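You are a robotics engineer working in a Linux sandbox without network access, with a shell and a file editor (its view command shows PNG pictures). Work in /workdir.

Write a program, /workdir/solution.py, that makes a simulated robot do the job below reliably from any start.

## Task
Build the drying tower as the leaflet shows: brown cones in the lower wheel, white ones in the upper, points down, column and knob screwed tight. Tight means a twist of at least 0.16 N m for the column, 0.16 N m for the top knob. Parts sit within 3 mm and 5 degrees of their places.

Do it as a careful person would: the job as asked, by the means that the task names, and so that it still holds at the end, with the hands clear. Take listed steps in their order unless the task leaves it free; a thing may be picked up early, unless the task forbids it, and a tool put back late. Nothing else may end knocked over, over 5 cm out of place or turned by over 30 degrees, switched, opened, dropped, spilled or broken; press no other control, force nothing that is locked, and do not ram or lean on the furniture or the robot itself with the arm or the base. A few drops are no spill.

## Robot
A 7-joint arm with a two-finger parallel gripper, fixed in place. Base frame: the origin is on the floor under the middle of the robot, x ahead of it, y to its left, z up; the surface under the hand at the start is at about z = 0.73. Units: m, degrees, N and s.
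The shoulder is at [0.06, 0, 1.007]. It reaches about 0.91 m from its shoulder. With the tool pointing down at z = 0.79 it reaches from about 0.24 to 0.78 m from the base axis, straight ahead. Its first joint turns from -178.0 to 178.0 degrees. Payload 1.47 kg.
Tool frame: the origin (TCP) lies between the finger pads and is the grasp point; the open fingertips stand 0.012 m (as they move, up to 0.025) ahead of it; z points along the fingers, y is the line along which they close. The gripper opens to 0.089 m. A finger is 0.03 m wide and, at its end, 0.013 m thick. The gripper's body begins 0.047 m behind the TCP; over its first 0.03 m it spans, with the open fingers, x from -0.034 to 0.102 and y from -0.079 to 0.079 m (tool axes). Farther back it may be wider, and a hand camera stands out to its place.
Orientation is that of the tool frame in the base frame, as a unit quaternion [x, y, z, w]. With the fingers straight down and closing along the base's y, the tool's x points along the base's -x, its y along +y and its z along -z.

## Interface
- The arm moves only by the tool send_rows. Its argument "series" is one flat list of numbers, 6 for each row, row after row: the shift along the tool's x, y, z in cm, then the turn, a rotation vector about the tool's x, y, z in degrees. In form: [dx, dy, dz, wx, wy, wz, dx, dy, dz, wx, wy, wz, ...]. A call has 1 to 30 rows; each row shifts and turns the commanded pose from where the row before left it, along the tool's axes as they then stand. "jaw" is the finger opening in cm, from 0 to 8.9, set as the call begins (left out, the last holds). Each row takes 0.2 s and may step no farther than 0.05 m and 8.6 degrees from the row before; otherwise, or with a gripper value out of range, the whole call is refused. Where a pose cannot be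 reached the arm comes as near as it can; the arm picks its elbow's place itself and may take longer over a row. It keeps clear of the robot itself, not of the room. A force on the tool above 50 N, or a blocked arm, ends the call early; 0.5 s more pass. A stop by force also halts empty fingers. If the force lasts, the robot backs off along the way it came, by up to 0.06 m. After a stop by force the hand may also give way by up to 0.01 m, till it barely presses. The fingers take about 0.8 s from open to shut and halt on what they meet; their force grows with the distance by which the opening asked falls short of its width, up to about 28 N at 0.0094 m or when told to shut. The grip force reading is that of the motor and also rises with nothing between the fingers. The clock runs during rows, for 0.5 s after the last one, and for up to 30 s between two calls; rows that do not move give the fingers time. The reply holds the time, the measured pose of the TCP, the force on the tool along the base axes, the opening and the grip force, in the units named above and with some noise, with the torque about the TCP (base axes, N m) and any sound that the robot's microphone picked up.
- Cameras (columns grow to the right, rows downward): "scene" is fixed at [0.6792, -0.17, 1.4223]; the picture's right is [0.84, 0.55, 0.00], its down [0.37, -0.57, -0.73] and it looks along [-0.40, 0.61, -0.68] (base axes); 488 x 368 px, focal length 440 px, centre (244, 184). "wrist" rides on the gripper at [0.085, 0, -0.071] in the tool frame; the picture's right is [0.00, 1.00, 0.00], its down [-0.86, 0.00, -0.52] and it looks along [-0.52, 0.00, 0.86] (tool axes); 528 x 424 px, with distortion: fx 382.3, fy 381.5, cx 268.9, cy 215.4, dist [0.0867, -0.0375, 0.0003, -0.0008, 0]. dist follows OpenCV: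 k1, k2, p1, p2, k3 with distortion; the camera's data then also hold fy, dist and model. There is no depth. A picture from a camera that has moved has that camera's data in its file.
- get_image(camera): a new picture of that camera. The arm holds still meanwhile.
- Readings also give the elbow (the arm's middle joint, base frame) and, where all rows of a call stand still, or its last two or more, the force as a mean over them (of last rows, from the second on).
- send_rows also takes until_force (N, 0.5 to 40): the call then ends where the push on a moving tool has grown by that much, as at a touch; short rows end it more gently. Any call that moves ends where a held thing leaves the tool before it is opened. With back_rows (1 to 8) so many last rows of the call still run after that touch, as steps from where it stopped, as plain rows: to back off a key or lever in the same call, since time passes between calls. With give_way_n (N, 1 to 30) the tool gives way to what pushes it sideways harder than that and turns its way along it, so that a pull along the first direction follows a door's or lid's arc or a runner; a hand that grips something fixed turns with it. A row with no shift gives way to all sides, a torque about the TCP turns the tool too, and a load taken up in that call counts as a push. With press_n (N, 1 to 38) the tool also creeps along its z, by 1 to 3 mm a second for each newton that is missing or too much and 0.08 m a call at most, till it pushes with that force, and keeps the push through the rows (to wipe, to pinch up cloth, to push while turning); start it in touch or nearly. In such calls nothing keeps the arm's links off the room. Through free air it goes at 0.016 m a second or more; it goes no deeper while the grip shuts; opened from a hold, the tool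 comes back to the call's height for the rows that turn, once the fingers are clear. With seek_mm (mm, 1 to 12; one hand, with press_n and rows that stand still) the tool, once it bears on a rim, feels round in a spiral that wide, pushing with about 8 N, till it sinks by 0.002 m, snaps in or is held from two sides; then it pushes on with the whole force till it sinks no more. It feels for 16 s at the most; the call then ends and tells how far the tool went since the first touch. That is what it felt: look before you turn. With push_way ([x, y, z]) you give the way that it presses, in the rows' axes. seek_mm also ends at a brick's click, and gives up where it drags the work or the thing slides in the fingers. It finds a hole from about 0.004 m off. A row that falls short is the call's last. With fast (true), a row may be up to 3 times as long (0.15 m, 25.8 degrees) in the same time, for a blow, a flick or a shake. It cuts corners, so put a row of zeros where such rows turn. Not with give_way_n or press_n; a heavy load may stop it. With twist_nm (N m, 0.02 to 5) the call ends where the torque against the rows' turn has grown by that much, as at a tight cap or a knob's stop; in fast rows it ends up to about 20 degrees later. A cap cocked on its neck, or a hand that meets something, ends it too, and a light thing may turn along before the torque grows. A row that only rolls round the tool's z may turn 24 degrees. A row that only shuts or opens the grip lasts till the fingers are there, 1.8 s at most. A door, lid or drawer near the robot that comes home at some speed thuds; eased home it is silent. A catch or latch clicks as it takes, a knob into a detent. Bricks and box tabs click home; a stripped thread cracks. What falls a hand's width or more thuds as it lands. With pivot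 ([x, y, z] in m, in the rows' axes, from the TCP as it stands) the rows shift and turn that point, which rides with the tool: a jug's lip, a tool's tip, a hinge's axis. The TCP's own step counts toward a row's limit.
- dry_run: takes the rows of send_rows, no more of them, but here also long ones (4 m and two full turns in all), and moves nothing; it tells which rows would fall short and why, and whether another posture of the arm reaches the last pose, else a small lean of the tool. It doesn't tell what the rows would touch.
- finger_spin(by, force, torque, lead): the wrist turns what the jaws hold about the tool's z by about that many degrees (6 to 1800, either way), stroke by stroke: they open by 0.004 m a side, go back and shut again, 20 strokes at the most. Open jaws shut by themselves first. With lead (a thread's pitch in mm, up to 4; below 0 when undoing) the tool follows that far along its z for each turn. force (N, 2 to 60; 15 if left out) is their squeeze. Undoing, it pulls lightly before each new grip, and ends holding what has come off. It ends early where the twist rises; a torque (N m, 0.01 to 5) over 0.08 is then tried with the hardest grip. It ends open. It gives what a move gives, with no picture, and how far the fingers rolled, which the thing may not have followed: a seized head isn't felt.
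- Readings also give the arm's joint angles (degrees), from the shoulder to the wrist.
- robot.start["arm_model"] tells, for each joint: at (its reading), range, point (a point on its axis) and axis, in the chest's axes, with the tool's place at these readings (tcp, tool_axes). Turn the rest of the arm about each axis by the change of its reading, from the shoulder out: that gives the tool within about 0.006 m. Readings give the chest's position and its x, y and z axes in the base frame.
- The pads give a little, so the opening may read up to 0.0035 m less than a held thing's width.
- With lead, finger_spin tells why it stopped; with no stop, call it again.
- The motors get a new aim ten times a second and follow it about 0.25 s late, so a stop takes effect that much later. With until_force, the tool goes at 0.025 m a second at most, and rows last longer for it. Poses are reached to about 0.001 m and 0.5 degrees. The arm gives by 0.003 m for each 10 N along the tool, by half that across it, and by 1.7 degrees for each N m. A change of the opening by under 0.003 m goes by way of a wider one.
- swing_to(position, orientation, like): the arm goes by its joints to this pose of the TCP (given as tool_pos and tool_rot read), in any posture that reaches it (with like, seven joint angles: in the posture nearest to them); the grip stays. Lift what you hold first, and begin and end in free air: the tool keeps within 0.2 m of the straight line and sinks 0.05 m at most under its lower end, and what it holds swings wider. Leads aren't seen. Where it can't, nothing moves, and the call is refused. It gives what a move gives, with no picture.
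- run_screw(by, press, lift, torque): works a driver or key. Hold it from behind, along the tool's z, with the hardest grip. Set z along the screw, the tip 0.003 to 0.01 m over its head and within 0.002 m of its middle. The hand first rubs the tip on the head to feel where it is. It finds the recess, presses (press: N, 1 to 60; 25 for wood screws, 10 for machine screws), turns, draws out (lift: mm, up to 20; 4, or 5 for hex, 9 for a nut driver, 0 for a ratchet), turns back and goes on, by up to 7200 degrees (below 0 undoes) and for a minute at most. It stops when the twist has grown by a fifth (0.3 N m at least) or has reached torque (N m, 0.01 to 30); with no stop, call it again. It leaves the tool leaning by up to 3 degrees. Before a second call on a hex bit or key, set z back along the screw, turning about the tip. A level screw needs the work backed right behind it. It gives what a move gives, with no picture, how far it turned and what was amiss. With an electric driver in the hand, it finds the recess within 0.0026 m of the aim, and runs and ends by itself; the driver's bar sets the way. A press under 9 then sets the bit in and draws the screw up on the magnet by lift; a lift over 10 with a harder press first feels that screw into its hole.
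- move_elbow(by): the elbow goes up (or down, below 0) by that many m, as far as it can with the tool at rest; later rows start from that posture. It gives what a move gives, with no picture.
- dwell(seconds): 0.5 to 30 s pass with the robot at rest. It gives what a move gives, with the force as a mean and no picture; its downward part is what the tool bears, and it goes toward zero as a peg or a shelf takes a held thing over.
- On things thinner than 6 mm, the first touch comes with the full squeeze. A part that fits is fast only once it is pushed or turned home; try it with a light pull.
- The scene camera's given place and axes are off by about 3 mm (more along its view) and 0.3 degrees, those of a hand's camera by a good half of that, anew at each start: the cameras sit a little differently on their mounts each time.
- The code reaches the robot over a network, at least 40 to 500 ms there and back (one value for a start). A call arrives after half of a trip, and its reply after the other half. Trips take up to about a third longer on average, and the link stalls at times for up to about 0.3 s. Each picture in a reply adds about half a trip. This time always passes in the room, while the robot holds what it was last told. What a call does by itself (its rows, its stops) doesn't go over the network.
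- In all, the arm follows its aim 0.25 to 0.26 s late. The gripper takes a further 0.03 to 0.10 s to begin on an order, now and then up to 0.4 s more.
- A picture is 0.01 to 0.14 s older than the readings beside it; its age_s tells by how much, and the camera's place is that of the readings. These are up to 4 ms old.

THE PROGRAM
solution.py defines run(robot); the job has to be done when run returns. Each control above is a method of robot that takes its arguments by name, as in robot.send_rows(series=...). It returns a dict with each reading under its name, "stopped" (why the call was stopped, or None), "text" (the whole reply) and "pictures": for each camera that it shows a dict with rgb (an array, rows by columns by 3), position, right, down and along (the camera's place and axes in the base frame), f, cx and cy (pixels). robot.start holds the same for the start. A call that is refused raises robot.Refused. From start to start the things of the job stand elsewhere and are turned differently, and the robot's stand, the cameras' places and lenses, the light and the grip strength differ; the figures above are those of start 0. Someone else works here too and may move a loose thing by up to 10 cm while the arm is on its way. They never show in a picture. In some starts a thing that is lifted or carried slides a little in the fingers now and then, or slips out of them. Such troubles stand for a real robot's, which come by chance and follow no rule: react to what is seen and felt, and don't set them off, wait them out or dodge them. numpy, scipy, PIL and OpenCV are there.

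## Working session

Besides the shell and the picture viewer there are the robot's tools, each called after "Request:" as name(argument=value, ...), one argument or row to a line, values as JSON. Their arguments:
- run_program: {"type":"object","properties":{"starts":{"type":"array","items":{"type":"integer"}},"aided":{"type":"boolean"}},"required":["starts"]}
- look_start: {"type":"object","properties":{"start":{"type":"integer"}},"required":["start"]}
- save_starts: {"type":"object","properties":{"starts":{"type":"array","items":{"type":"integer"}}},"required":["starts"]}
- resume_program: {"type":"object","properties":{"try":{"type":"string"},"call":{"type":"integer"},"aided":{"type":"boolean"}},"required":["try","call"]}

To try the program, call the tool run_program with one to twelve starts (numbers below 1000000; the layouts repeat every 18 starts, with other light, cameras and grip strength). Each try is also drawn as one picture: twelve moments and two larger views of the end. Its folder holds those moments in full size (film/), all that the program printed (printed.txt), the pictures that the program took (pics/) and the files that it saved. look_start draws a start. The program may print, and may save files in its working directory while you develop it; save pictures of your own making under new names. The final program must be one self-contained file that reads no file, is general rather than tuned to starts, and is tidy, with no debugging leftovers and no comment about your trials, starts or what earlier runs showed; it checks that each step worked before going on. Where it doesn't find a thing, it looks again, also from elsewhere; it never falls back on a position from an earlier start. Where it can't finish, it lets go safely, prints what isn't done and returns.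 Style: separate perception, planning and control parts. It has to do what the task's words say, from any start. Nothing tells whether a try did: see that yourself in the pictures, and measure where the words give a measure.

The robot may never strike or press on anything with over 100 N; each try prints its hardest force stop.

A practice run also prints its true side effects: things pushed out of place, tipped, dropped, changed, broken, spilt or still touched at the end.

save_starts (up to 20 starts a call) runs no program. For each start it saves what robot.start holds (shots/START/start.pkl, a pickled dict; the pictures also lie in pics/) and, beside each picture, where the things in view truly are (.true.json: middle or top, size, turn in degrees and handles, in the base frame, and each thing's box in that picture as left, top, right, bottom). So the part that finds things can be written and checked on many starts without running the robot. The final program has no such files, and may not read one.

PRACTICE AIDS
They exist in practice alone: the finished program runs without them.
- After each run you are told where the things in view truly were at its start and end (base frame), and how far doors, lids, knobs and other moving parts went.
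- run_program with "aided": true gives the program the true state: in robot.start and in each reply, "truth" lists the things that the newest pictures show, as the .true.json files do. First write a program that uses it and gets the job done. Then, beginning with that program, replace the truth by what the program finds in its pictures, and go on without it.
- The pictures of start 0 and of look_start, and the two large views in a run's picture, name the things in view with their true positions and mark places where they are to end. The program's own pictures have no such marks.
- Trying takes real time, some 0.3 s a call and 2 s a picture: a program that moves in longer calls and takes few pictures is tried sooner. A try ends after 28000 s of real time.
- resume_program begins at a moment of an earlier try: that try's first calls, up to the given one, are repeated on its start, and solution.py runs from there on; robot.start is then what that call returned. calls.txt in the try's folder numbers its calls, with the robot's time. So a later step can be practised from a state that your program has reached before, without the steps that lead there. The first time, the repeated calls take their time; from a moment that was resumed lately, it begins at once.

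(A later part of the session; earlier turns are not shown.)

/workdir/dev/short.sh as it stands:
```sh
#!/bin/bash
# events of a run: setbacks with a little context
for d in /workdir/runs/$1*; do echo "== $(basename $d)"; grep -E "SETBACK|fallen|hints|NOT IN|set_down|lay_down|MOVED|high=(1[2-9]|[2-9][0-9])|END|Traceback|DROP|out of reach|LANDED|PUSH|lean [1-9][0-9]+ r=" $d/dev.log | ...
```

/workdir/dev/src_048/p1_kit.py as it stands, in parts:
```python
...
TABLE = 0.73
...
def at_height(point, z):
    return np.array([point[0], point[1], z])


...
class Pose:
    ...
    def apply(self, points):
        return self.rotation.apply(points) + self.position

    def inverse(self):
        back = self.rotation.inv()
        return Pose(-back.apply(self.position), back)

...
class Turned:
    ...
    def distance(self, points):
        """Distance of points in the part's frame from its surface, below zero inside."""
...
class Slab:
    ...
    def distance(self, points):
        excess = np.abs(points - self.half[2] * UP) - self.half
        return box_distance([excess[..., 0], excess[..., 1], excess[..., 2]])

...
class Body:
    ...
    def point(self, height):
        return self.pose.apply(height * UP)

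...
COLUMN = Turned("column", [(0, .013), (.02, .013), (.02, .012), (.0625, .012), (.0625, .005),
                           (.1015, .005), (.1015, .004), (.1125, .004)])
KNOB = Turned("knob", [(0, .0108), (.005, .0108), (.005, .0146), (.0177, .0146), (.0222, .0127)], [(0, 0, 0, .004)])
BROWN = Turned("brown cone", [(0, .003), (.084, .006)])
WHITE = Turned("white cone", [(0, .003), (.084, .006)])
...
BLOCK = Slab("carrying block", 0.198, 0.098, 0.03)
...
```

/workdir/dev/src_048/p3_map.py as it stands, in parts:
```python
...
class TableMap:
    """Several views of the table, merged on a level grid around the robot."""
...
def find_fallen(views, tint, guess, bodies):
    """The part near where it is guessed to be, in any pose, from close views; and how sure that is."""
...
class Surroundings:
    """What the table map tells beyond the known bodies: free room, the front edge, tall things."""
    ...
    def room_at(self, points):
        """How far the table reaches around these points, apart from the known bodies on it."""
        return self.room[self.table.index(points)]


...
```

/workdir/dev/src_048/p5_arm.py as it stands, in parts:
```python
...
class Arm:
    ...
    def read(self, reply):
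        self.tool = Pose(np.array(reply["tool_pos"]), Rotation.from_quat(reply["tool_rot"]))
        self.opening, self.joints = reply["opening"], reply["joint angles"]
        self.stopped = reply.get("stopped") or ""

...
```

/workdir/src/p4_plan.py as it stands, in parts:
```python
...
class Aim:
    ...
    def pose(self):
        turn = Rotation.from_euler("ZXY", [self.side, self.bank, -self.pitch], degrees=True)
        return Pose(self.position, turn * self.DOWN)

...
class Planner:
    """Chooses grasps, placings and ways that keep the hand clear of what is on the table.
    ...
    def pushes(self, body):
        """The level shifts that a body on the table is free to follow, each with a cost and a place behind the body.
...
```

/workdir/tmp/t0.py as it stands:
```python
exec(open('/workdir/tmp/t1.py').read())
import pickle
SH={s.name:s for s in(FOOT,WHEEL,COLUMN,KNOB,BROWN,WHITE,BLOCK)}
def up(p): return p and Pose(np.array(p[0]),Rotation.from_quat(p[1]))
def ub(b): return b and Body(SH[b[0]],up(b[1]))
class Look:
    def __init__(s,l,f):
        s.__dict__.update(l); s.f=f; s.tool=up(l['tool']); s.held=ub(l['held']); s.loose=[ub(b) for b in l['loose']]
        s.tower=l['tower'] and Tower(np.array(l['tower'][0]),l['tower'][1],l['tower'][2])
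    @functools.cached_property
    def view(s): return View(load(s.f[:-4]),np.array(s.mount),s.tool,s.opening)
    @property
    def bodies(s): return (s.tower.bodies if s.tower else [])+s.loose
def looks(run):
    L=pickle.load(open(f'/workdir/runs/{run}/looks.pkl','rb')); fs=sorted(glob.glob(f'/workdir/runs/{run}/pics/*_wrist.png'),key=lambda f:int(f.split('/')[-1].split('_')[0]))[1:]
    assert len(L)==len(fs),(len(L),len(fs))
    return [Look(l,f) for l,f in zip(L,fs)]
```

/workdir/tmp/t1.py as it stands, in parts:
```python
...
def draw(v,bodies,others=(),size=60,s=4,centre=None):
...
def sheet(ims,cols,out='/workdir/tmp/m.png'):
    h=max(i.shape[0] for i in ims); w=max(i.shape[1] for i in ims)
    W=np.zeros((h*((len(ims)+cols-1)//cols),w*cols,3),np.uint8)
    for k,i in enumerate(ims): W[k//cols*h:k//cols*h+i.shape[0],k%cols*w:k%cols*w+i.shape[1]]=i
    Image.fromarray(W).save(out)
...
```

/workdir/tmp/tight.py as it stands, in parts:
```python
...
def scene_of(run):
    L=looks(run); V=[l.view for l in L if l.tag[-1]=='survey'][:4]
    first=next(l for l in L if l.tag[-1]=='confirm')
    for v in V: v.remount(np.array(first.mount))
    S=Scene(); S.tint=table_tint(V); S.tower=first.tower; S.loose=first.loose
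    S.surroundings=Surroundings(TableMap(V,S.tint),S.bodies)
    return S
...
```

Request:
run_program(
  starts=[150,151,152,153,154,155],
  aided=true,
)

```text
start 150: the program ran to its end; ended at 1618 s after 586 calls; force stops 0; side effects: none; picture: runs/050_start150/film.png
truly, at the start (base frame, m): tower foot middle [0.386, 0.357, 0.765], turned 91.0 degrees; cone wheel middle [0.169, 0.493, 0.75], turned 136.0 degrees; cone wheel middle [0.3, 0.781, 0.75], turned 171.0 degrees; brown cone middle [0.591, 0.346, 0.78], turned -74.0 degrees; brown cone middle [0.601, 0.31, 0.78], turned -74.0 degrees; brown cone middle [0.612, 0.273, 0.78], turned -74.0 degrees; brown cone middle [0.622, 0.237, 0.78], turned -74.0 degrees; brown cone middle [0.632, 0.2, 0.78], turned -74.0 degrees; white cone middle [0.634, 0.359, 0.78], turned -74.0 degrees; white cone middle [0.645, 0.322, 0.78], turned -74.0 degrees; white cone middle [0.655, 0.286, 0.78], turned -74.0 degrees; white cone middle [0.665, 0.249, 0.78], turned -74.0 degrees; white cone middle [0.676, 0.213, 0.78], turned -74.0 degrees; column middle [0.089, 0.586, 0.786], turned -15.0 degrees; top knob middle [0.436, 0.521, 0.741], turned -65.0 degrees
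truly, at the end (base frame, m): tower foot middle [0.386, 0.357, 0.765], turned 91.0 degrees; cone wheel middle [0.386, 0.356, 0.872], turned 121.0 degrees; cone wheel middle [0.386, 0.357, 0.77], turned -168.0 degrees; brown cone middle [0.341, 0.347, 0.795], turned -96.0 degrees; brown cone middle [0.381, 0.311, 0.795], turned -95.0 degrees; brown cone middle [0.418, 0.391, 0.795], turned -67.0 degrees; brown cone middle [0.428, 0.338, 0.795], turned 151.0 degrees; white cone middle [0.59, 0.235, 0.734], turned -163.0 degrees; white cone middle [0.416, 0.391, 0.897], turned 49.0 degrees; white cone middle [0.341, 0.346, 0.897], turned -39.0 degrees; white cone middle [0.428, 0.338, 0.897], turned -49.0 degrees; white cone middle [0.381, 0.31, 0.897], turned -60.0 degrees; column middle [0.386, 0.357, 0.847], turned -38.0 degrees; top knob middle [0.386, 0.357, 0.904], turned -79.0 degrees; carrying block middle [0.633, 0.279, 0.745], turned -74.0 degrees; leaflet middle [0.67, 0.566, 0.863], turned -39.0 degrees
RESULT the white cone cannot be gripped where it is

start 151: the program ran to its end; ended at 1925 s after 635 calls; force stops 0; side effects: none; picture: runs/050_start151/film.png
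truly, at the start (base frame, m): tower foot middle [0.203, 0.311, 0.765], turned -74.0 degrees; cone wheel middle [0.079, 0.577, 0.75], turned -126.0 degrees; cone wheel middle [0.186, 0.679, 0.75], turned -133.0 degrees; brown cone middle [0.349, 0.417, 0.78], turned -22.0 degrees; brown cone middle [0.384, 0.403, 0.78], turned -22.0 degrees; brown cone middle [0.419, 0.389, 0.78], turned -22.0 degrees; brown cone middle [0.455, 0.375, 0.78], turned -22.0 degrees; brown cone middle [0.49, 0.361, 0.78], turned -22.0 degrees; white cone middle [0.365, 0.459, 0.78], turned -22.0 degrees; white cone middle [0.4, 0.445, 0.78], turned -22.0 degrees; white cone middle [0.436, 0.431, 0.78], turned -22.0 degrees; white cone middle [0.471, 0.417, 0.78], turned -22.0 degrees; white cone middle [0.506, 0.403, 0.78], turned -22.0 degrees; top knob middle [0.115, 0.43, 0.741], turned 38.0 degrees; carrying block middle [0.427, 0.41, 0.745], turned -22.0 degrees; leaflet middle [0.467, 0.725, 0.863], turned -38.0 degrees
truly, at the end (base frame, m): tower foot middle [0.203, 0.311, 0.765], turned -74.0 degrees; cone wheel middle [0.202, 0.311, 0.77], turned -174.0 degrees; brown cone middle [0.242, 0.288, 0.795], turned -63.0 degrees; white cone middle [0.365, 0.459, 0.78], turned -22.0 degrees; white cone middle [0.401, 0.445, 0.78], turned -22.0 degrees; white cone middle [0.436, 0.431, 0.78], turned -22.0 degrees; white cone middle [0.471, 0.417, 0.78], turned -22.0 degrees; white cone middle [0.507, 0.403, 0.78], turned -22.0 degrees; top knob middle [0.332, 0.477, 0.741], turned 84.0 degrees
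RESULT the knob cannot be gripped where it is

start 152: the program ran to its end; ended at 1317 s after 406 calls; force stops 0; side effects: none; picture: runs/050_start152/film.png
truly, at the start (base frame, m): tower foot middle [0.385, 0.415, 0.765], turned 49.0 degrees; cone wheel middle [0.145, 0.382, 0.75], turned -85.0 degrees; cone wheel middle [0.256, 0.64, 0.75], turned 178.0 degrees; brown cone middle [0.505, 0.316, 0.78], turned -43.0 degrees; brown cone middle [0.532, 0.29, 0.78], turned -43.0 degrees; brown cone middle [0.56, 0.264, 0.78], turned -43.0 degrees; brown cone middle [0.588, 0.238, 0.78], turned -43.0 degrees; brown cone middle [0.616, 0.213, 0.78], turned -43.0 degrees; white cone middle [0.535, 0.349, 0.78], turned -43.0 degrees; white cone middle [0.563, 0.323, 0.78], turned -43.0 degrees; white cone middle [0.591, 0.297, 0.78], turned -43.0 degrees; white cone middle [0.619, 0.271, 0.78], turned -43.0 degrees; white cone middle [0.647, 0.246, 0.78], turned -43.0 degrees; column middle [0.082, 0.507, 0.786], turned -13.0 degrees; top knob middle [0.057, 0.617, 0.741], turned -85.0 degrees; carrying block middle [0.576, 0.281, 0.745], turned -43.0 degrees
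truly, at the end (base frame, m): tower foot middle [0.385, 0.415, 0.765], turned 49.0 degrees; cone wheel middle [0.145, 0.382, 0.75], turned -85.0 degrees; cone wheel middle [0.386, 0.416, 0.77], turned 125.0 degrees; brown cone middle [0.518, 0.26, 0.734], turned -129.0 degrees; brown cone middle [0.385, 0.37, 0.795], turned 83.0 degrees; brown cone middle [0.43, 0.401, 0.795], turned -19.0 degrees; brown cone middle [0.342, 0.402, 0.795], turned 12.0 degrees; white cone middle [0.535, 0.349, 0.78], turned -43.0 degrees; white cone middle [0.563, 0.323, 0.78], turned -43.0 degrees; white cone middle [0.591, 0.297, 0.78], turned -43.0 degrees; white cone middle [0.619, 0.271, 0.78], turned -43.0 degrees; white cone middle [0.647, 0.246, 0.78], turned -43.0 degrees; column middle [0.385, 0.415, 0.847], turned 30.0 degrees; top knob middle [0.057, 0.617, 0.741], turned -85.0 degrees; carrying block middle [0.576, 0.281, 0.745], turned -43.0 degrees; leaflet middle [0.613, 0.5, 0.863], turned -46.0 degrees
RESULT the brown cone cannot be gripped where it is

start 153: the program ran to its end; ended at 1044 s after 352 calls; force stops 0; side effects: none; picture: runs/050_start153/film.png
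truly, at the start (base frame, m): tower foot middle [0.401, 0.19, 0.765], turned -89.0 degrees; cone wheel middle [0.324, 0.361, 0.75], turned -67.0 degrees; cone wheel middle [0.485, 0.422, 0.75], turned 179.0 degrees; brown cone middle [0.497, 0.008, 0.78], turned -98.0 degrees; brown cone middle [0.491, -0.03, 0.78], turned -98.0 degrees; brown cone middle [0.486, -0.068, 0.78], turned -98.0 degrees; brown cone middle [0.48, -0.105, 0.78], turned -98.0 degrees; brown cone middle [0.475, -0.143, 0.78], turned -98.0 degrees; white cone middle [0.541, 0.001, 0.78], turned -98.0 degrees; white cone middle [0.536, -0.037, 0.78], turned -98.0 degrees; white cone middle [0.53, -0.074, 0.78], turned -98.0 degrees; white cone middle [0.525, -0.112, 0.78], turned -98.0 degrees; white cone middle [0.519, -0.149, 0.78], turned -98.0 degrees; column middle [0.345, 0.54, 0.786], turned -128.0 degrees; top knob middle [0.497, 0.082, 0.741], turned 119.0 degrees; carrying block middle [0.508, -0.071, 0.745], turned -98.0 degrees
truly, at the end (base frame, m): tower foot middle [0.401, 0.19, 0.765], turned -89.0 degrees; cone wheel middle [0.324, 0.361, 0.75], turned -67.0 degrees; cone wheel middle [0.401, 0.189, 0.77], turned 103.0 degrees; brown cone middle [0.44, 0.213, 0.795], turned -142.0 degrees; brown cone middle [0.383, 0.147, 0.795], turned -54.0 degrees; brown cone middle [0.39, 0.235, 0.795], turned -23.0 degrees; brown cone middle [0.355, 0.193, 0.795], turned -75.0 degrees; brown cone middle [0.514, -0.176, 0.734], turned -100.0 degrees; white cone middle [0.541, 0.001, 0.78], turned -98.0 degrees; white cone middle [0.536, -0.036, 0.78], turned -98.0 degrees; white cone middle [0.53, -0.074, 0.78], turned -98.0 degrees; white cone middle [0.525, -0.111, 0.78], turned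 -98.0 degrees; white cone middle [0.519, -0.149, 0.78], turned -98.0 degrees; column middle [0.401, 0.19, 0.847], turned 49.0 degrees; top knob middle [0.497, 0.082, 0.741], turned 119.0 degrees; carrying block middle [0.508, -0.07, 0.745], turned -98.0 degrees
RESULT the brown cone cannot be gripped where it is

start 154: the program ran to its end; ended at 898 s after 280 calls; force stops 0; side effects: none; picture: runs/050_start154/film.png
truly, at the start (base frame, m): tower foot middle [0.568, 0.272, 0.765], turned 14.0 degrees; cone wheel middle [0.356, 0.276, 0.75], turned -43.0 degrees; cone wheel middle [0.592, 0.455, 0.75], turned -82.0 degrees; brown cone middle [0.473, -0.071, 0.78], turned -94.0 degrees; brown cone middle [0.471, -0.109, 0.78], turned -94.0 degrees; brown cone middle [0.468, -0.147, 0.78], turned -94.0 degrees; brown cone middle [0.466, -0.184, 0.78], turned -94.0 degrees; brown cone middle [0.463, -0.222, 0.78], turned -94.0 degrees; white cone middle [0.518, -0.074, 0.78], turned -94.0 degrees; white cone middle [0.515, -0.111, 0.78], turned -94.0 degrees; white cone middle [0.513, -0.149, 0.78], turned -94.0 degrees; white cone middle [0.511, -0.187, 0.78], turned -94.0 degrees; white cone middle [0.508, -0.225, 0.78], turned -94.0 degrees; column middle [0.356, 0.525, 0.786], turned -73.0 degrees; top knob middle [0.522, 0.007, 0.741], turned -62.0 degrees
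truly, at the end (base frame, m): cone wheel middle [0.356, 0.276, 0.75], turned -43.0 degrees; brown cone middle [0.475, -0.071, 0.78], turned -93.0 degrees; brown cone middle [0.473, -0.109, 0.78], turned -93.0 degrees; brown cone middle [0.471, -0.146, 0.78], turned -93.0 degrees; brown cone middle [0.47, -0.184, 0.78], turned -93.0 degrees; brown cone middle [0.468, -0.222, 0.78], turned -93.0 degrees; white cone middle [0.52, -0.073, 0.78], turned -93.0 degrees; white cone middle [0.518, -0.111, 0.78], turned -93.0 degrees; white cone middle [0.516, -0.149, 0.78], turned -93.0 degrees; white cone middle [0.514, -0.187, 0.78], turned -93.0 degrees; white cone middle [0.513, -0.225, 0.78], turned -93.0 degrees; column middle [0.432, -0.162, 0.742], turned 0.0 degrees; top knob middle [0.522, 0.007, 0.741], turned -62.0 degrees; carrying block middle [0.494, -0.148, 0.745], turned -93.0 degrees
RESULT the column cannot be gripped where it is

start 155: the program ran to its end; ended at 1855 s after 670 calls; force stops 0; side effects: none; picture: runs/050_start155/film.png
truly, at the start (base frame, m): tower foot middle [0.343, 0.388, 0.765], turned -118.0 degrees; cone wheel middle [0.189, 0.553, 0.75], turned 135.0 degrees; cone wheel middle [0.21, 0.794, 0.75], turned -71.0 degrees; brown cone middle [0.538, 0.347, 0.78], turned -58.0 degrees; brown cone middle [0.558, 0.315, 0.78], turned -58.0 degrees; brown cone middle [0.578, 0.283, 0.78], turned -58.0 degrees; brown cone middle [0.598, 0.251, 0.78], turned -58.0 degrees; brown cone middle [0.618, 0.218, 0.78], turned -58.0 degrees; white cone middle [0.576, 0.371, 0.78], turned -58.0 degrees; white cone middle [0.597, 0.339, 0.78], turned -58.0 degrees; white cone middle [0.617, 0.307, 0.78],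 turned -58.0 degrees; white cone middle [0.637, 0.274, 0.78], turned -58.0 degrees; white cone middle [0.657, 0.242, 0.78], turned -58.0 degrees; column middle [0.246, 0.624, 0.786], turned -58.0 degrees; top knob middle [0.401, 0.626, 0.741], turned 44.0 degrees
truly, at the end (base frame, m): tower foot middle [0.343, 0.388, 0.765], turned -118.0 degrees; cone wheel middle [0.343, 0.388, 0.872], turned 125.0 degrees; cone wheel middle [0.343, 0.388, 0.77], turned -17.0 degrees; brown cone middle [0.344, 0.342, 0.795], turned -29.0 degrees; brown cone middle [0.388, 0.374, 0.795], turned -84.0 degrees; brown cone middle [0.3, 0.373, 0.795], turned -51.0 degrees; white cone middle [0.386, 0.373, 0.897], turned -7.0 degrees; white cone middle [0.342, 0.342, 0.897], turned -10.0 degrees; white cone middle [0.317, 0.426, 0.897], turned -34.0 degrees; white cone middle [0.299, 0.375, 0.897], turned -32.0 degrees; white cone middle [0.371, 0.425, 0.897], turned -27.0 degrees; column middle [0.343, 0.388, 0.847], turned -75.0 degrees; top knob middle [0.343, 0.388, 0.904], turned -4.0 degrees; carrying block middle [0.597, 0.295, 0.745], turned -58.0 degrees
RESULT built
```

```bash
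cd /workdir && cp dev/candidate_048.py solution.py; dev/short.sh 050 | grep -v hints | cut -c1-150
```

```text
== 050_start150
  held wheel at [-24.3   0.   50.5] MOVED [ 0.8  0.  -0.2] turn [ 0.1  0.8 -0.2] o=0.0315 err [-0.   0.4  0.8] lean 0.9/0 yaw -0.3
  held column at [-0.3 -0.  71.8] MOVED [-0.  -0.  -0.5] turn [-0. -0.  0.] o=0.0249 err [ 0.1 -0.2  0.2] lean 0.1/0
  NOT IN PLACE
  DROP brown cone for foot a=-20
  fallen brown cone(0.63@43 z5) lean 88 share 0.90 err [-0.2  0.1 -0.4] lean 88.1/88
  fallen brown cone(0.61@43 z5) lean 88 share 0.88 err [-0.3 -0.5  0.6] lean 88.1/88
  LANDED brown cone(0.61@43 z5) lean 88 gap 61.6
#240 take brown cone(0.61@43 z5) lean 88 r=0.620 roll=74 pitch=-10
  held wheel at [ 0.2 -0.  50.7] MOVED [-0.  -0.  -1.1] turn [ 0.  -0.   0.5] o=0.0317 err [0.3 0.1 1.4] lean 0.4/0 yaw -0.5
  DROP knob for foot a=-122
  fallen knob(0.40@30 z11) lean 0 share 0.80 err [0.  0.2 0.1] lean 0.0/0
  fallen knob(0.49@48 z175) lean 84 share 0.27 err [-81.4 234.9 164.3] lean 83.6/0
#337 !!! SETBACK the knob has rolled away
  fallen knob(0.43@17 z11) lean 0 share 0.81 err [-0.2  0.2  0.1] lean 0.0/0
  DROP white cone for block a=172
  fallen white cone(0.54@25 z5) lean 88 share 0.85 err [-0.4  0.1 -0.4] lean 88.1/88
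  fallen white cone(0.58@24 z6) lean 86 share 0.79 err [0.7 0.7 1.7] lean 86.3/88
  LANDED white cone(0.58@24 z6) lean 86 gap -1.2
#508 !!! SETBACK the white cone cannot be gripped where it is
  fallen white cone(0.58@24 z5) lean 88 share 0.92 err [-0.1  0.2  0.8] lean 88.4/88
#533 !!! SETBACK the white cone cannot be gripped where it is
  fallen white cone(0.58@24 z5) lean 88 share 0.89 err [0.1 0.2 0.7] lean 88.3/88
#560 !!! SETBACK the white cone cannot be gripped where it is
  fallen white cone(0.58@24 z5) lean 89 share 0.83 err [0.1 0.3 1. ] lean 88.6/88
#585 !!! SETBACK the white cone cannot be gripped where it is
END #586 t=1618.2 done=13 cpu=1153
== 050_start151
  DROP column for block a=-159
  fallen column(0.44@44 z12) lean 95 share 0.41 err [-3.5 -0.3 -0.5] lean 94.7/91
  fallen column(0.45@44 z13) lean 90 share 0.59 err [-1.6 -0.5 -0.3] lean 90.4/91
  fallen column(0.48@46 z12) lean 93 share 0.45 err [-2.6  1.8 -0.7] lean 92.7/91
  fallen column(0.48@46 z13) lean 90 share 0.59 err [-1.3  0.6 -0.2] lean 90.3/91
  LANDED column(0.48@46 z13) lean 90 gap 7.9
  PUSH column(0.48@46 z13) lean 90 r=0.508 roll=-148 pitch=0 turn=90 way-axis=179 L=0.07
  fallen column(0.46@54 z13) lean 90 share 0.60 err [-1.6 -0.3  1. ] lean 90.0/90
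  PUSHED free
  PUSH column(0.46@54 z13) lean 90 r=0.465 roll=132 pitch=0 turn=-120 way-axis=-26 L=0.07
  fallen column(0.44@50 z13) lean 91 share 0.62 err [-2.5 -0.7 -0.4] lean 90.6/91
  PUSHED free
#159 take column(0.44@50 z13) lean 91 r=0.425 roll=-47 pitch=0
#166 set_down 24 seats lean 90
  held column at [-40.3  -0.   14.6] MOVED [-0.  -0.  -0.4] turn [ 0.   0.2 -0. ] o=0.025 err [-1.2  0.7  0.8] lean 89.7/90
  fallen column(0.64@28 z12) lean 91 share 0.60 err [-1.7  0.3 -0.5] lean 90.9/91
#185 take column(0.64@28 z12) lean 91 r=0.644 roll=-60 pitch=-10
#195 set_down 6 seats lean 0
  held column at [-0.7  0.  71.3] MOVED [ 0.   0.  -0.8] turn [ 0.  0. -0.] o=0.0248 err [-0.3  0.1  1.2] lean 0.3/0
  DROP brown cone for foot a=-53
  fallen brown cone(0.44@47 z5) lean 88 share 0.91 err [-1.  -0.9 -0.4] lean 88.1/88
  fallen brown cone(0.37@54 z5) lean 89 share 0.74 err [-1.1 -0.7  0.9] lean 88.6/88
  LANDED brown cone(0.37@54 z5) lean 89 gap -0.6
  PUSH brown cone(0.37@54 z5) lean 89 r=0.330 roll=75 pitch=45 turn=30 way-axis=-6 L=0.07
  fallen brown cone(0.38@56 z5) lean 88 share 0.73 err [-0.6 -0.5 -0.4] lean 88.1/88
  PUSHED stopped
  PUSH brown cone(0.38@56 z5) lean 88 r=0.435 roll=-80 pitch=-30 turn=60 way-axis=-177 L=0.07
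  fallen brown cone(0.34@58 z66) lean 0 share 0.95 err [-0.7 -0.3  0.7] lean 0.0/0
  fallen brown cone(0.34@58 z66) lean 0 share 0.97 err [-0.7 -0.4  0.8] lean 0.0/0
  PUSHED free
  held brown cone at [55.6  0.  77.3] MOVED [ 0.4  0.  -0.4] turn [-0.   0.4 -0. ] o=0.0118 err [-1.2 -0.2  1.2] lean 0.5/0
  NOT IN PLACE
#439 !!! SETBACK a brown cone is out of its place
  fallen brown cone(0.33@50 z5) lean 88 share 0.80 err [-0.5 -0.6  0.6] lean 88.0/88
#461 take brown cone(0.33@50 z5) lean 88 r=0.312 roll=38 pitch=0
#470 set_down 24 seats lean 90
  fallen brown cone(0.64@28 z5) lean 88 share 0.93 err [-0.3 -0.3  0.7] lean 88.2/88
#490 take brown cone(0.64@28 z5) lean 88 r=0.648 roll=58 pitch=-20
  held brown cone at [-45.3  -0.   46.3] MOVED [ 0.5 -0.   0.8] turn [-0.  1.  0.] o=0.0103 err [-0.1 -0.4 -0.6] lean 0.7/0
  lowered high=37.9 r=0.341 roll=-27 pitch=-0 off [-0.6 -0.8  0. ]
  DROP knob for block a=99
  fallen knob(0.54@64 z11) lean 0 share 0.82 err [-0.7 -0.8  0.1] lean 0.0/0
  fallen knob(0.55@60 z11) lean 0 share 0.73 err [-0.2 -0.2  0.1] lean 0.0/0
  LANDED knob(0.55@60 z11) lean 0 gap -0.6
#607 !!! SETBACK the knob cannot be gripped where it is
#617 !!! SETBACK the knob cannot be gripped where it is
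#626 !!! SETBACK the knob cannot be gripped where it is
#635 !!! SETBACK the knob cannot be gripped where it is
END #635 t=1924.1 done=8 cpu=861
== 050_start152
  DROP column for block a=-64
  fallen column(0.65@17 z13) lean 91 share 0.58 err [ 1.3  1.  -0.4] lean 90.6/91
  fallen column(0.67@31 z115) lean 5 share 0.20 err [-191.6  105.8  101.9] lean 4.7/91
#90 !!! SETBACK the column has rolled away
  fallen column(0.80@18 z12) lean 91 share 0.57 err [ 1.2 -0.9 -0.8] lean 91.5/91
  PUSH column(0.80@18 z12) lean 91 r=0.820 roll=36 pitch=45 turn=-180 way-axis=116 L=0.07
  fallen column(0.76@15 z13) lean 90 share 0.51 err [ 2.  -0.5 -0.1] lean 90.2/91
  PUSHED free
#140 take column(0.76@15 z13) lean 90 r=0.768 roll=141 pitch=-20
#153 set_down 6 seats lean 0
  held column at [-35.8   0.   32.3] MOVED [ 2.2  0.  -0.8] turn [ 0.  0. -0.] o=0.0247 err [-0.2 -0.3  1.7] lean 0.3/1
  DROP brown cone for block a=-160
  fallen brown cone(0.49@26 z5) lean 88 share 0.90 err [ 0.5  0.7 -0.4] lean 88.0/88
  fallen brown cone(0.54@27 z5) lean 89 share 0.70 err [ 0.7 -0.4  1.4] lean 89.1/88
  LANDED brown cone(0.54@27 z5) lean 89 gap 0.1
  PUSH brown cone(0.54@27 z5) lean 89 r=0.547 roll=-155 pitch=0 turn=90 way-axis=-4 L=0.04
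  fallen brown cone(0.53@30 z7) lean 92 share 0.67 err [-0.4  0.1  3.5] lean 92.0/88
  PUSHED free
#330 !!! SETBACK the brown cone cannot be gripped where it is
  fallen brown cone(0.53@30 z7) lean 92 share 0.69 err [-0.2  0.2  3.5] lean 92.0/88
#357 !!! SETBACK the brown cone cannot be gripped where it is
  fallen brown cone(0.53@30 z6) lean 90 share 0.75 err [ 0.2 -0.2  1.7] lean 89.6/88
#380 !!! SETBACK the brown cone cannot be gripped where it is
  fallen brown cone(0.53@30 z8) lean 92 share 0.69 err [-0.4  0.2  3.7] lean 92.3/88
#405 !!! SETBACK the brown cone cannot be gripped where it is
END #406 t=1316.8 done=6 cpu=784
== 050_start153
#30 !!! SETBACK the wheel is not where it was
  fallen wheel(0.67@42 z20) lean 0 share 0.83 err [-0.7 -0.9  0. ] lean 0.0/0 yaw -0.1
  DROP brown cone for block a=-78
  fallen brown cone(0.50@-27 z5) lean 88 share 0.89 err [ 0.1 -0.6 -0.4] lean 88.0/88
  fallen brown cone(0.49@-21 z5) lean 88 share 0.58 err [-0.6 -0.8  0.8] lean 88.4/88
  LANDED brown cone(0.49@-21 z5) lean 88 gap 0.0
#235 !!! SETBACK the brown cone cannot be gripped where it is
  fallen brown cone(0.75@-16 z54) lean 5 share 0.28 err [269.4 -29.6  49.7] lean 4.5/88
  fallen brown cone(0.49@-21 z7) lean 91 share 0.63 err [ 0.2 -1.1  3. ] lean 91.3/88
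#275 !!! SETBACK the brown cone cannot be gripped where it is
  fallen brown cone(0.76@-16 z42) lean 0 share 0.20 err [273.2 -32.6  38. ] lean 0.0/88
  fallen brown cone(0.49@-21 z6) lean 91 share 0.66 err [ 0.  -1.   2.5] lean 90.7/88
#315 !!! SETBACK the brown cone cannot be gripped where it is
  fallen brown cone(0.75@-16 z42) lean 4 share 0.27 err [269.4 -29.8  38.1] lean 4.3/88
  fallen brown cone(0.49@-21 z7) lean 91 share 0.63 err [ 0.3 -1.1  3. ] lean 91.4/88
#351 !!! SETBACK the brown cone cannot be gripped where it is
END #352 t=1043.5 done=6 cpu=404
== 050_start154
  held wheel at [ 0.4  0.  51.1] MOVED [ 0.   0.  -0.7] turn [-0.   0.  -0.2] o=0.0311 err [0.3 0.2 0.7] lean 0.1/0 yaw 0.3
  DROP column for block a=-159
  fallen column(0.38@-25 z13) lean 90 share 0.50 err [ 1.  -1.6  0.4] lean 89.6/91
  fallen column(0.41@-24 z13) lean 90 share 0.47 err [ 0.8 -2.   1.1] lean 89.8/91
  fallen column(0.41@-24 z14) lean 89 share 0.49 err [ 1.  -1.9  2.2] lean 88.7/91
  LANDED column(0.41@-24 z14) lean 89 gap -4.7
#125 !!! SETBACK the column cannot be gripped where it is
  fallen column(0.57@8 z152) lean 0 share 0.09 err [190.5 244.1 140.4] lean 0.0/91
  fallen column(0.41@-24 z14) lean 89 share 0.44 err [ 0.7 -1.9  1.6] lean 89.4/91
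  fallen column(0.41@-24 z14) lean 89 share 0.48 err [ 0.7 -1.7  2. ] lean 89.0/91
#174 !!! SETBACK the column cannot be gripped where it is
  fallen column(0.57@8 z159) lean 0 share 0.11 err [189.8 239.9 146.5] lean 0.0/91
  fallen column(0.41@-24 z13) lean 90 share 0.44 err [ 0.6 -1.9  1.2] lean 89.8/91
  fallen column(0.41@-24 z14) lean 89 share 0.50 err [ 1.  -1.8  2.2] lean 88.7/91
#227 !!! SETBACK the column cannot be gripped where it is
  fallen column(0.39@18 z124) lean 0 share 0.08 err [  0.4 282.3 112.4] lean 0.0/91
  fallen column(0.41@-24 z13) lean 90 share 0.43 err [ 0.6 -2.   1.5] lean 89.5/91
  fallen column(0.41@-24 z14) lean 89 share 0.49 err [ 0.7 -1.7  1.8] lean 89.1/91
#279 !!! SETBACK the column cannot be gripped where it is
END #280 t=898.1 done=1 cpu=617
== 050_start155
  held wheel at [-25.7  -0.   52.4] MOVED [ 0.2 -0.   1.4] turn [ 0.3  1.1 -0.5] o=0.032 err [-0.5  0.1 -0.1] lean 1.3/0 yaw 0.5
  lowered high=18.5 r=0.443 roll=30 pitch=-0 off [-0.4  0.2  0. ]
  DROP brown cone for foot a=36
  fallen brown cone(0.60@64 z5) lean 88 share 0.92 err [-0.8  0.3 -0.4] lean 87.8/88
  fallen brown cone(0.54@59 z5) lean 88 share 0.72 err [-1.4 -0.3  0.6] lean 88.1/88
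  LANDED brown cone(0.54@59 z5) lean 88 gap -0.4
  PUSH brown cone(0.54@59 z5) lean 88 r=0.503 roll=-105 pitch=45 turn=-60 way-axis=-169 L=0.07
  fallen brown cone(0.57@56 z5) lean 88 share 0.85 err [-1.6 -0.   0.7] lean 87.6/88
  PUSHED free
#229 take brown cone(0.57@56 z5) lean 88 r=0.589 roll=-39 pitch=0
#238 set_down 24 seats lean 90
  fallen brown cone(0.46@26 z5) lean 88 share 0.90 err [-1.4  0.   0.7] lean 88.2/88
#260 take brown cone(0.46@26 z5) lean 88 r=0.455 roll=97 pitch=-10
  held brown cone at [-68.    0.   38.1] MOVED [-0.2  0.  -0.5] turn [ 0.  -0.4 -0. ] o=0.0116 err [-1.  -0.5  0.6] lean 0.5/0
  held wheel at [ 0.2 -0.  50.8] MOVED [ 0.  -0.  -1.1] turn [0.  0.  0.3] o=0.0304 err [-0.7 -0.3  1.7] lean 0.2/0 yaw -0.3
#338 set_down 6 seats lean 0
  DROP knob for foot a=30
  fallen knob(0.61@62 z11) lean 0 share 0.78 err [-1.2  0.   0.1] lean 0.0/0
  fallen knob(0.55@61 z11) lean 0 share 0.75 err [-0.8 -0.6  0.1] lean 0.0/0
  LANDED knob(0.55@61 z11) lean 0 gap 6.8
#405 set_down 6 seats lean 0
  DROP white cone for foot a=-16
  fallen white cone(0.63@50 z5) lean 88 share 0.76 err [-1.2 -0.7 -0.3] lean 88.2/88
#516 !!! SETBACK deliberate drop
#524 take white cone(0.63@50 z5) lean 88 r=0.636 roll=73 pitch=-10
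#534 !!! SETBACK the part slipped in the fingers
  fallen white cone(0.63@51 z5) lean 88 share 0.76 err [-1.2 -0.4 -0.3] lean 88.3/88
#562 take white cone(0.63@51 z5) lean 88 r=0.637 roll=73 pitch=-10
END #670 t=1854.8 done=14 cpu=407
```

```bash
cd /workdir && cat > tmp/why.py <<'EOF'
exec(open('/workdir/tmp/tight.py').read().split("if __name__")[0])
def state(run,shape,which=-1):
    """Scene at the last close look for this shape."""
    L=looks(run); S=scene_of(run)
    idx=[i for i,l in enumerate(L) if l.tag[-1]=='inspect' and 'look_for' in l.tag]
    groups=[idx[k:k+4] for k in range(0,len(idx),4)]
    g=groups[which]; l=L[g[-1]]; V=[L[i].view for i in g]
    S.tower,S.loose=l.tower,l.loose
    t=[t for t in l.truth if t['name']=={'knob':'top knob'}.get(shape.name,shape.name) and t['centre'][2]<.75][0]
    sv=[x.view for x in L if x.tag[-1]=='survey'][-4:]
    S.surroundings=Surroundings(TableMap(sv,S.tint),S.bodies)
    b,sure=find_fallen(V,S.tint,Body(shape,Pose(at_height(t['centre'],TABLE))),S.bodies)
    S.loose.append(b); S.surroundings=Surroundings(S.surroundings.table,S.bodies)
    return S,b,V,t
if __name__=='__main__':
  out={}; ims=[]
  for s,sh in ((150,WHITE),(151,KNOB),(152,BROWN),(153,BROWN),(154,COLUMN)):
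    S,b,V,t=state(f'050_start{s}',sh); blk=next(x for x in S.loose if x.shape is BLOCK)
    P=Planner(S.bodies,S.surroundings)
    loc=blk.pose.inverse()
    print(s,'ends in block frame',loc.apply(b.point(0))*1e3,loc.apply(b.point(sh.height))*1e3,'true mid',loc.apply(t['centre'])*1e3,'gap',blk.distance(b.pose.apply(sh.skin)).min()*1e3,'pushes',len(list(P.pushes(b))),'room',S.surroundings.room_at(b.middle),flush=True)
    ims+=[draw(v,[b,blk],size=100,s=2) for v in V]
    out[s]=(S.tower.position,S.tower.holes,S.tower.yaws,[(x.shape.name,(x.position,x.pose.rotation.as_quat())) for x in S.loose])
  sheet(ims,4); pickle.dump(out,open('/workdir/tmp/states050.pkl','wb'))
EOF
python tmp/why.py
```

```text
150 ends in block frame [-71.9  50.5   3.9] [12. 53.  6.] true mid [-30.2  52.    4. ] gap -1.2296546662710766 pushes 341 room 0.0263628
151 ends in block frame [113.  -27.4   0. ] [113.  -27.4  22.2] true mid [112.8 -27.6  11. ] gap -0.5677802902394613 pushes 233 room 0.1829256
152 ends in block frame [69.9 60.3  9.2] [-13.3  48.7   6. ] true mid [27.9 54.3  4. ] gap -5.500106408641438 pushes 130 room 0.0042
153 ends in block frame [-108.1  -64.     8.2] [-99.3  19.5   6. ] true mid [-102.6  -21.7    4. ] gap -4.898395613965864 pushes 75 room 0.003
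154 ends in block frame [-75.9  62.4  13. ] [36.6 61.3 14.7] true mid [-17.9  62.7  12. ] gap 0.3626414523101307 pushes 49 room 0.0
```

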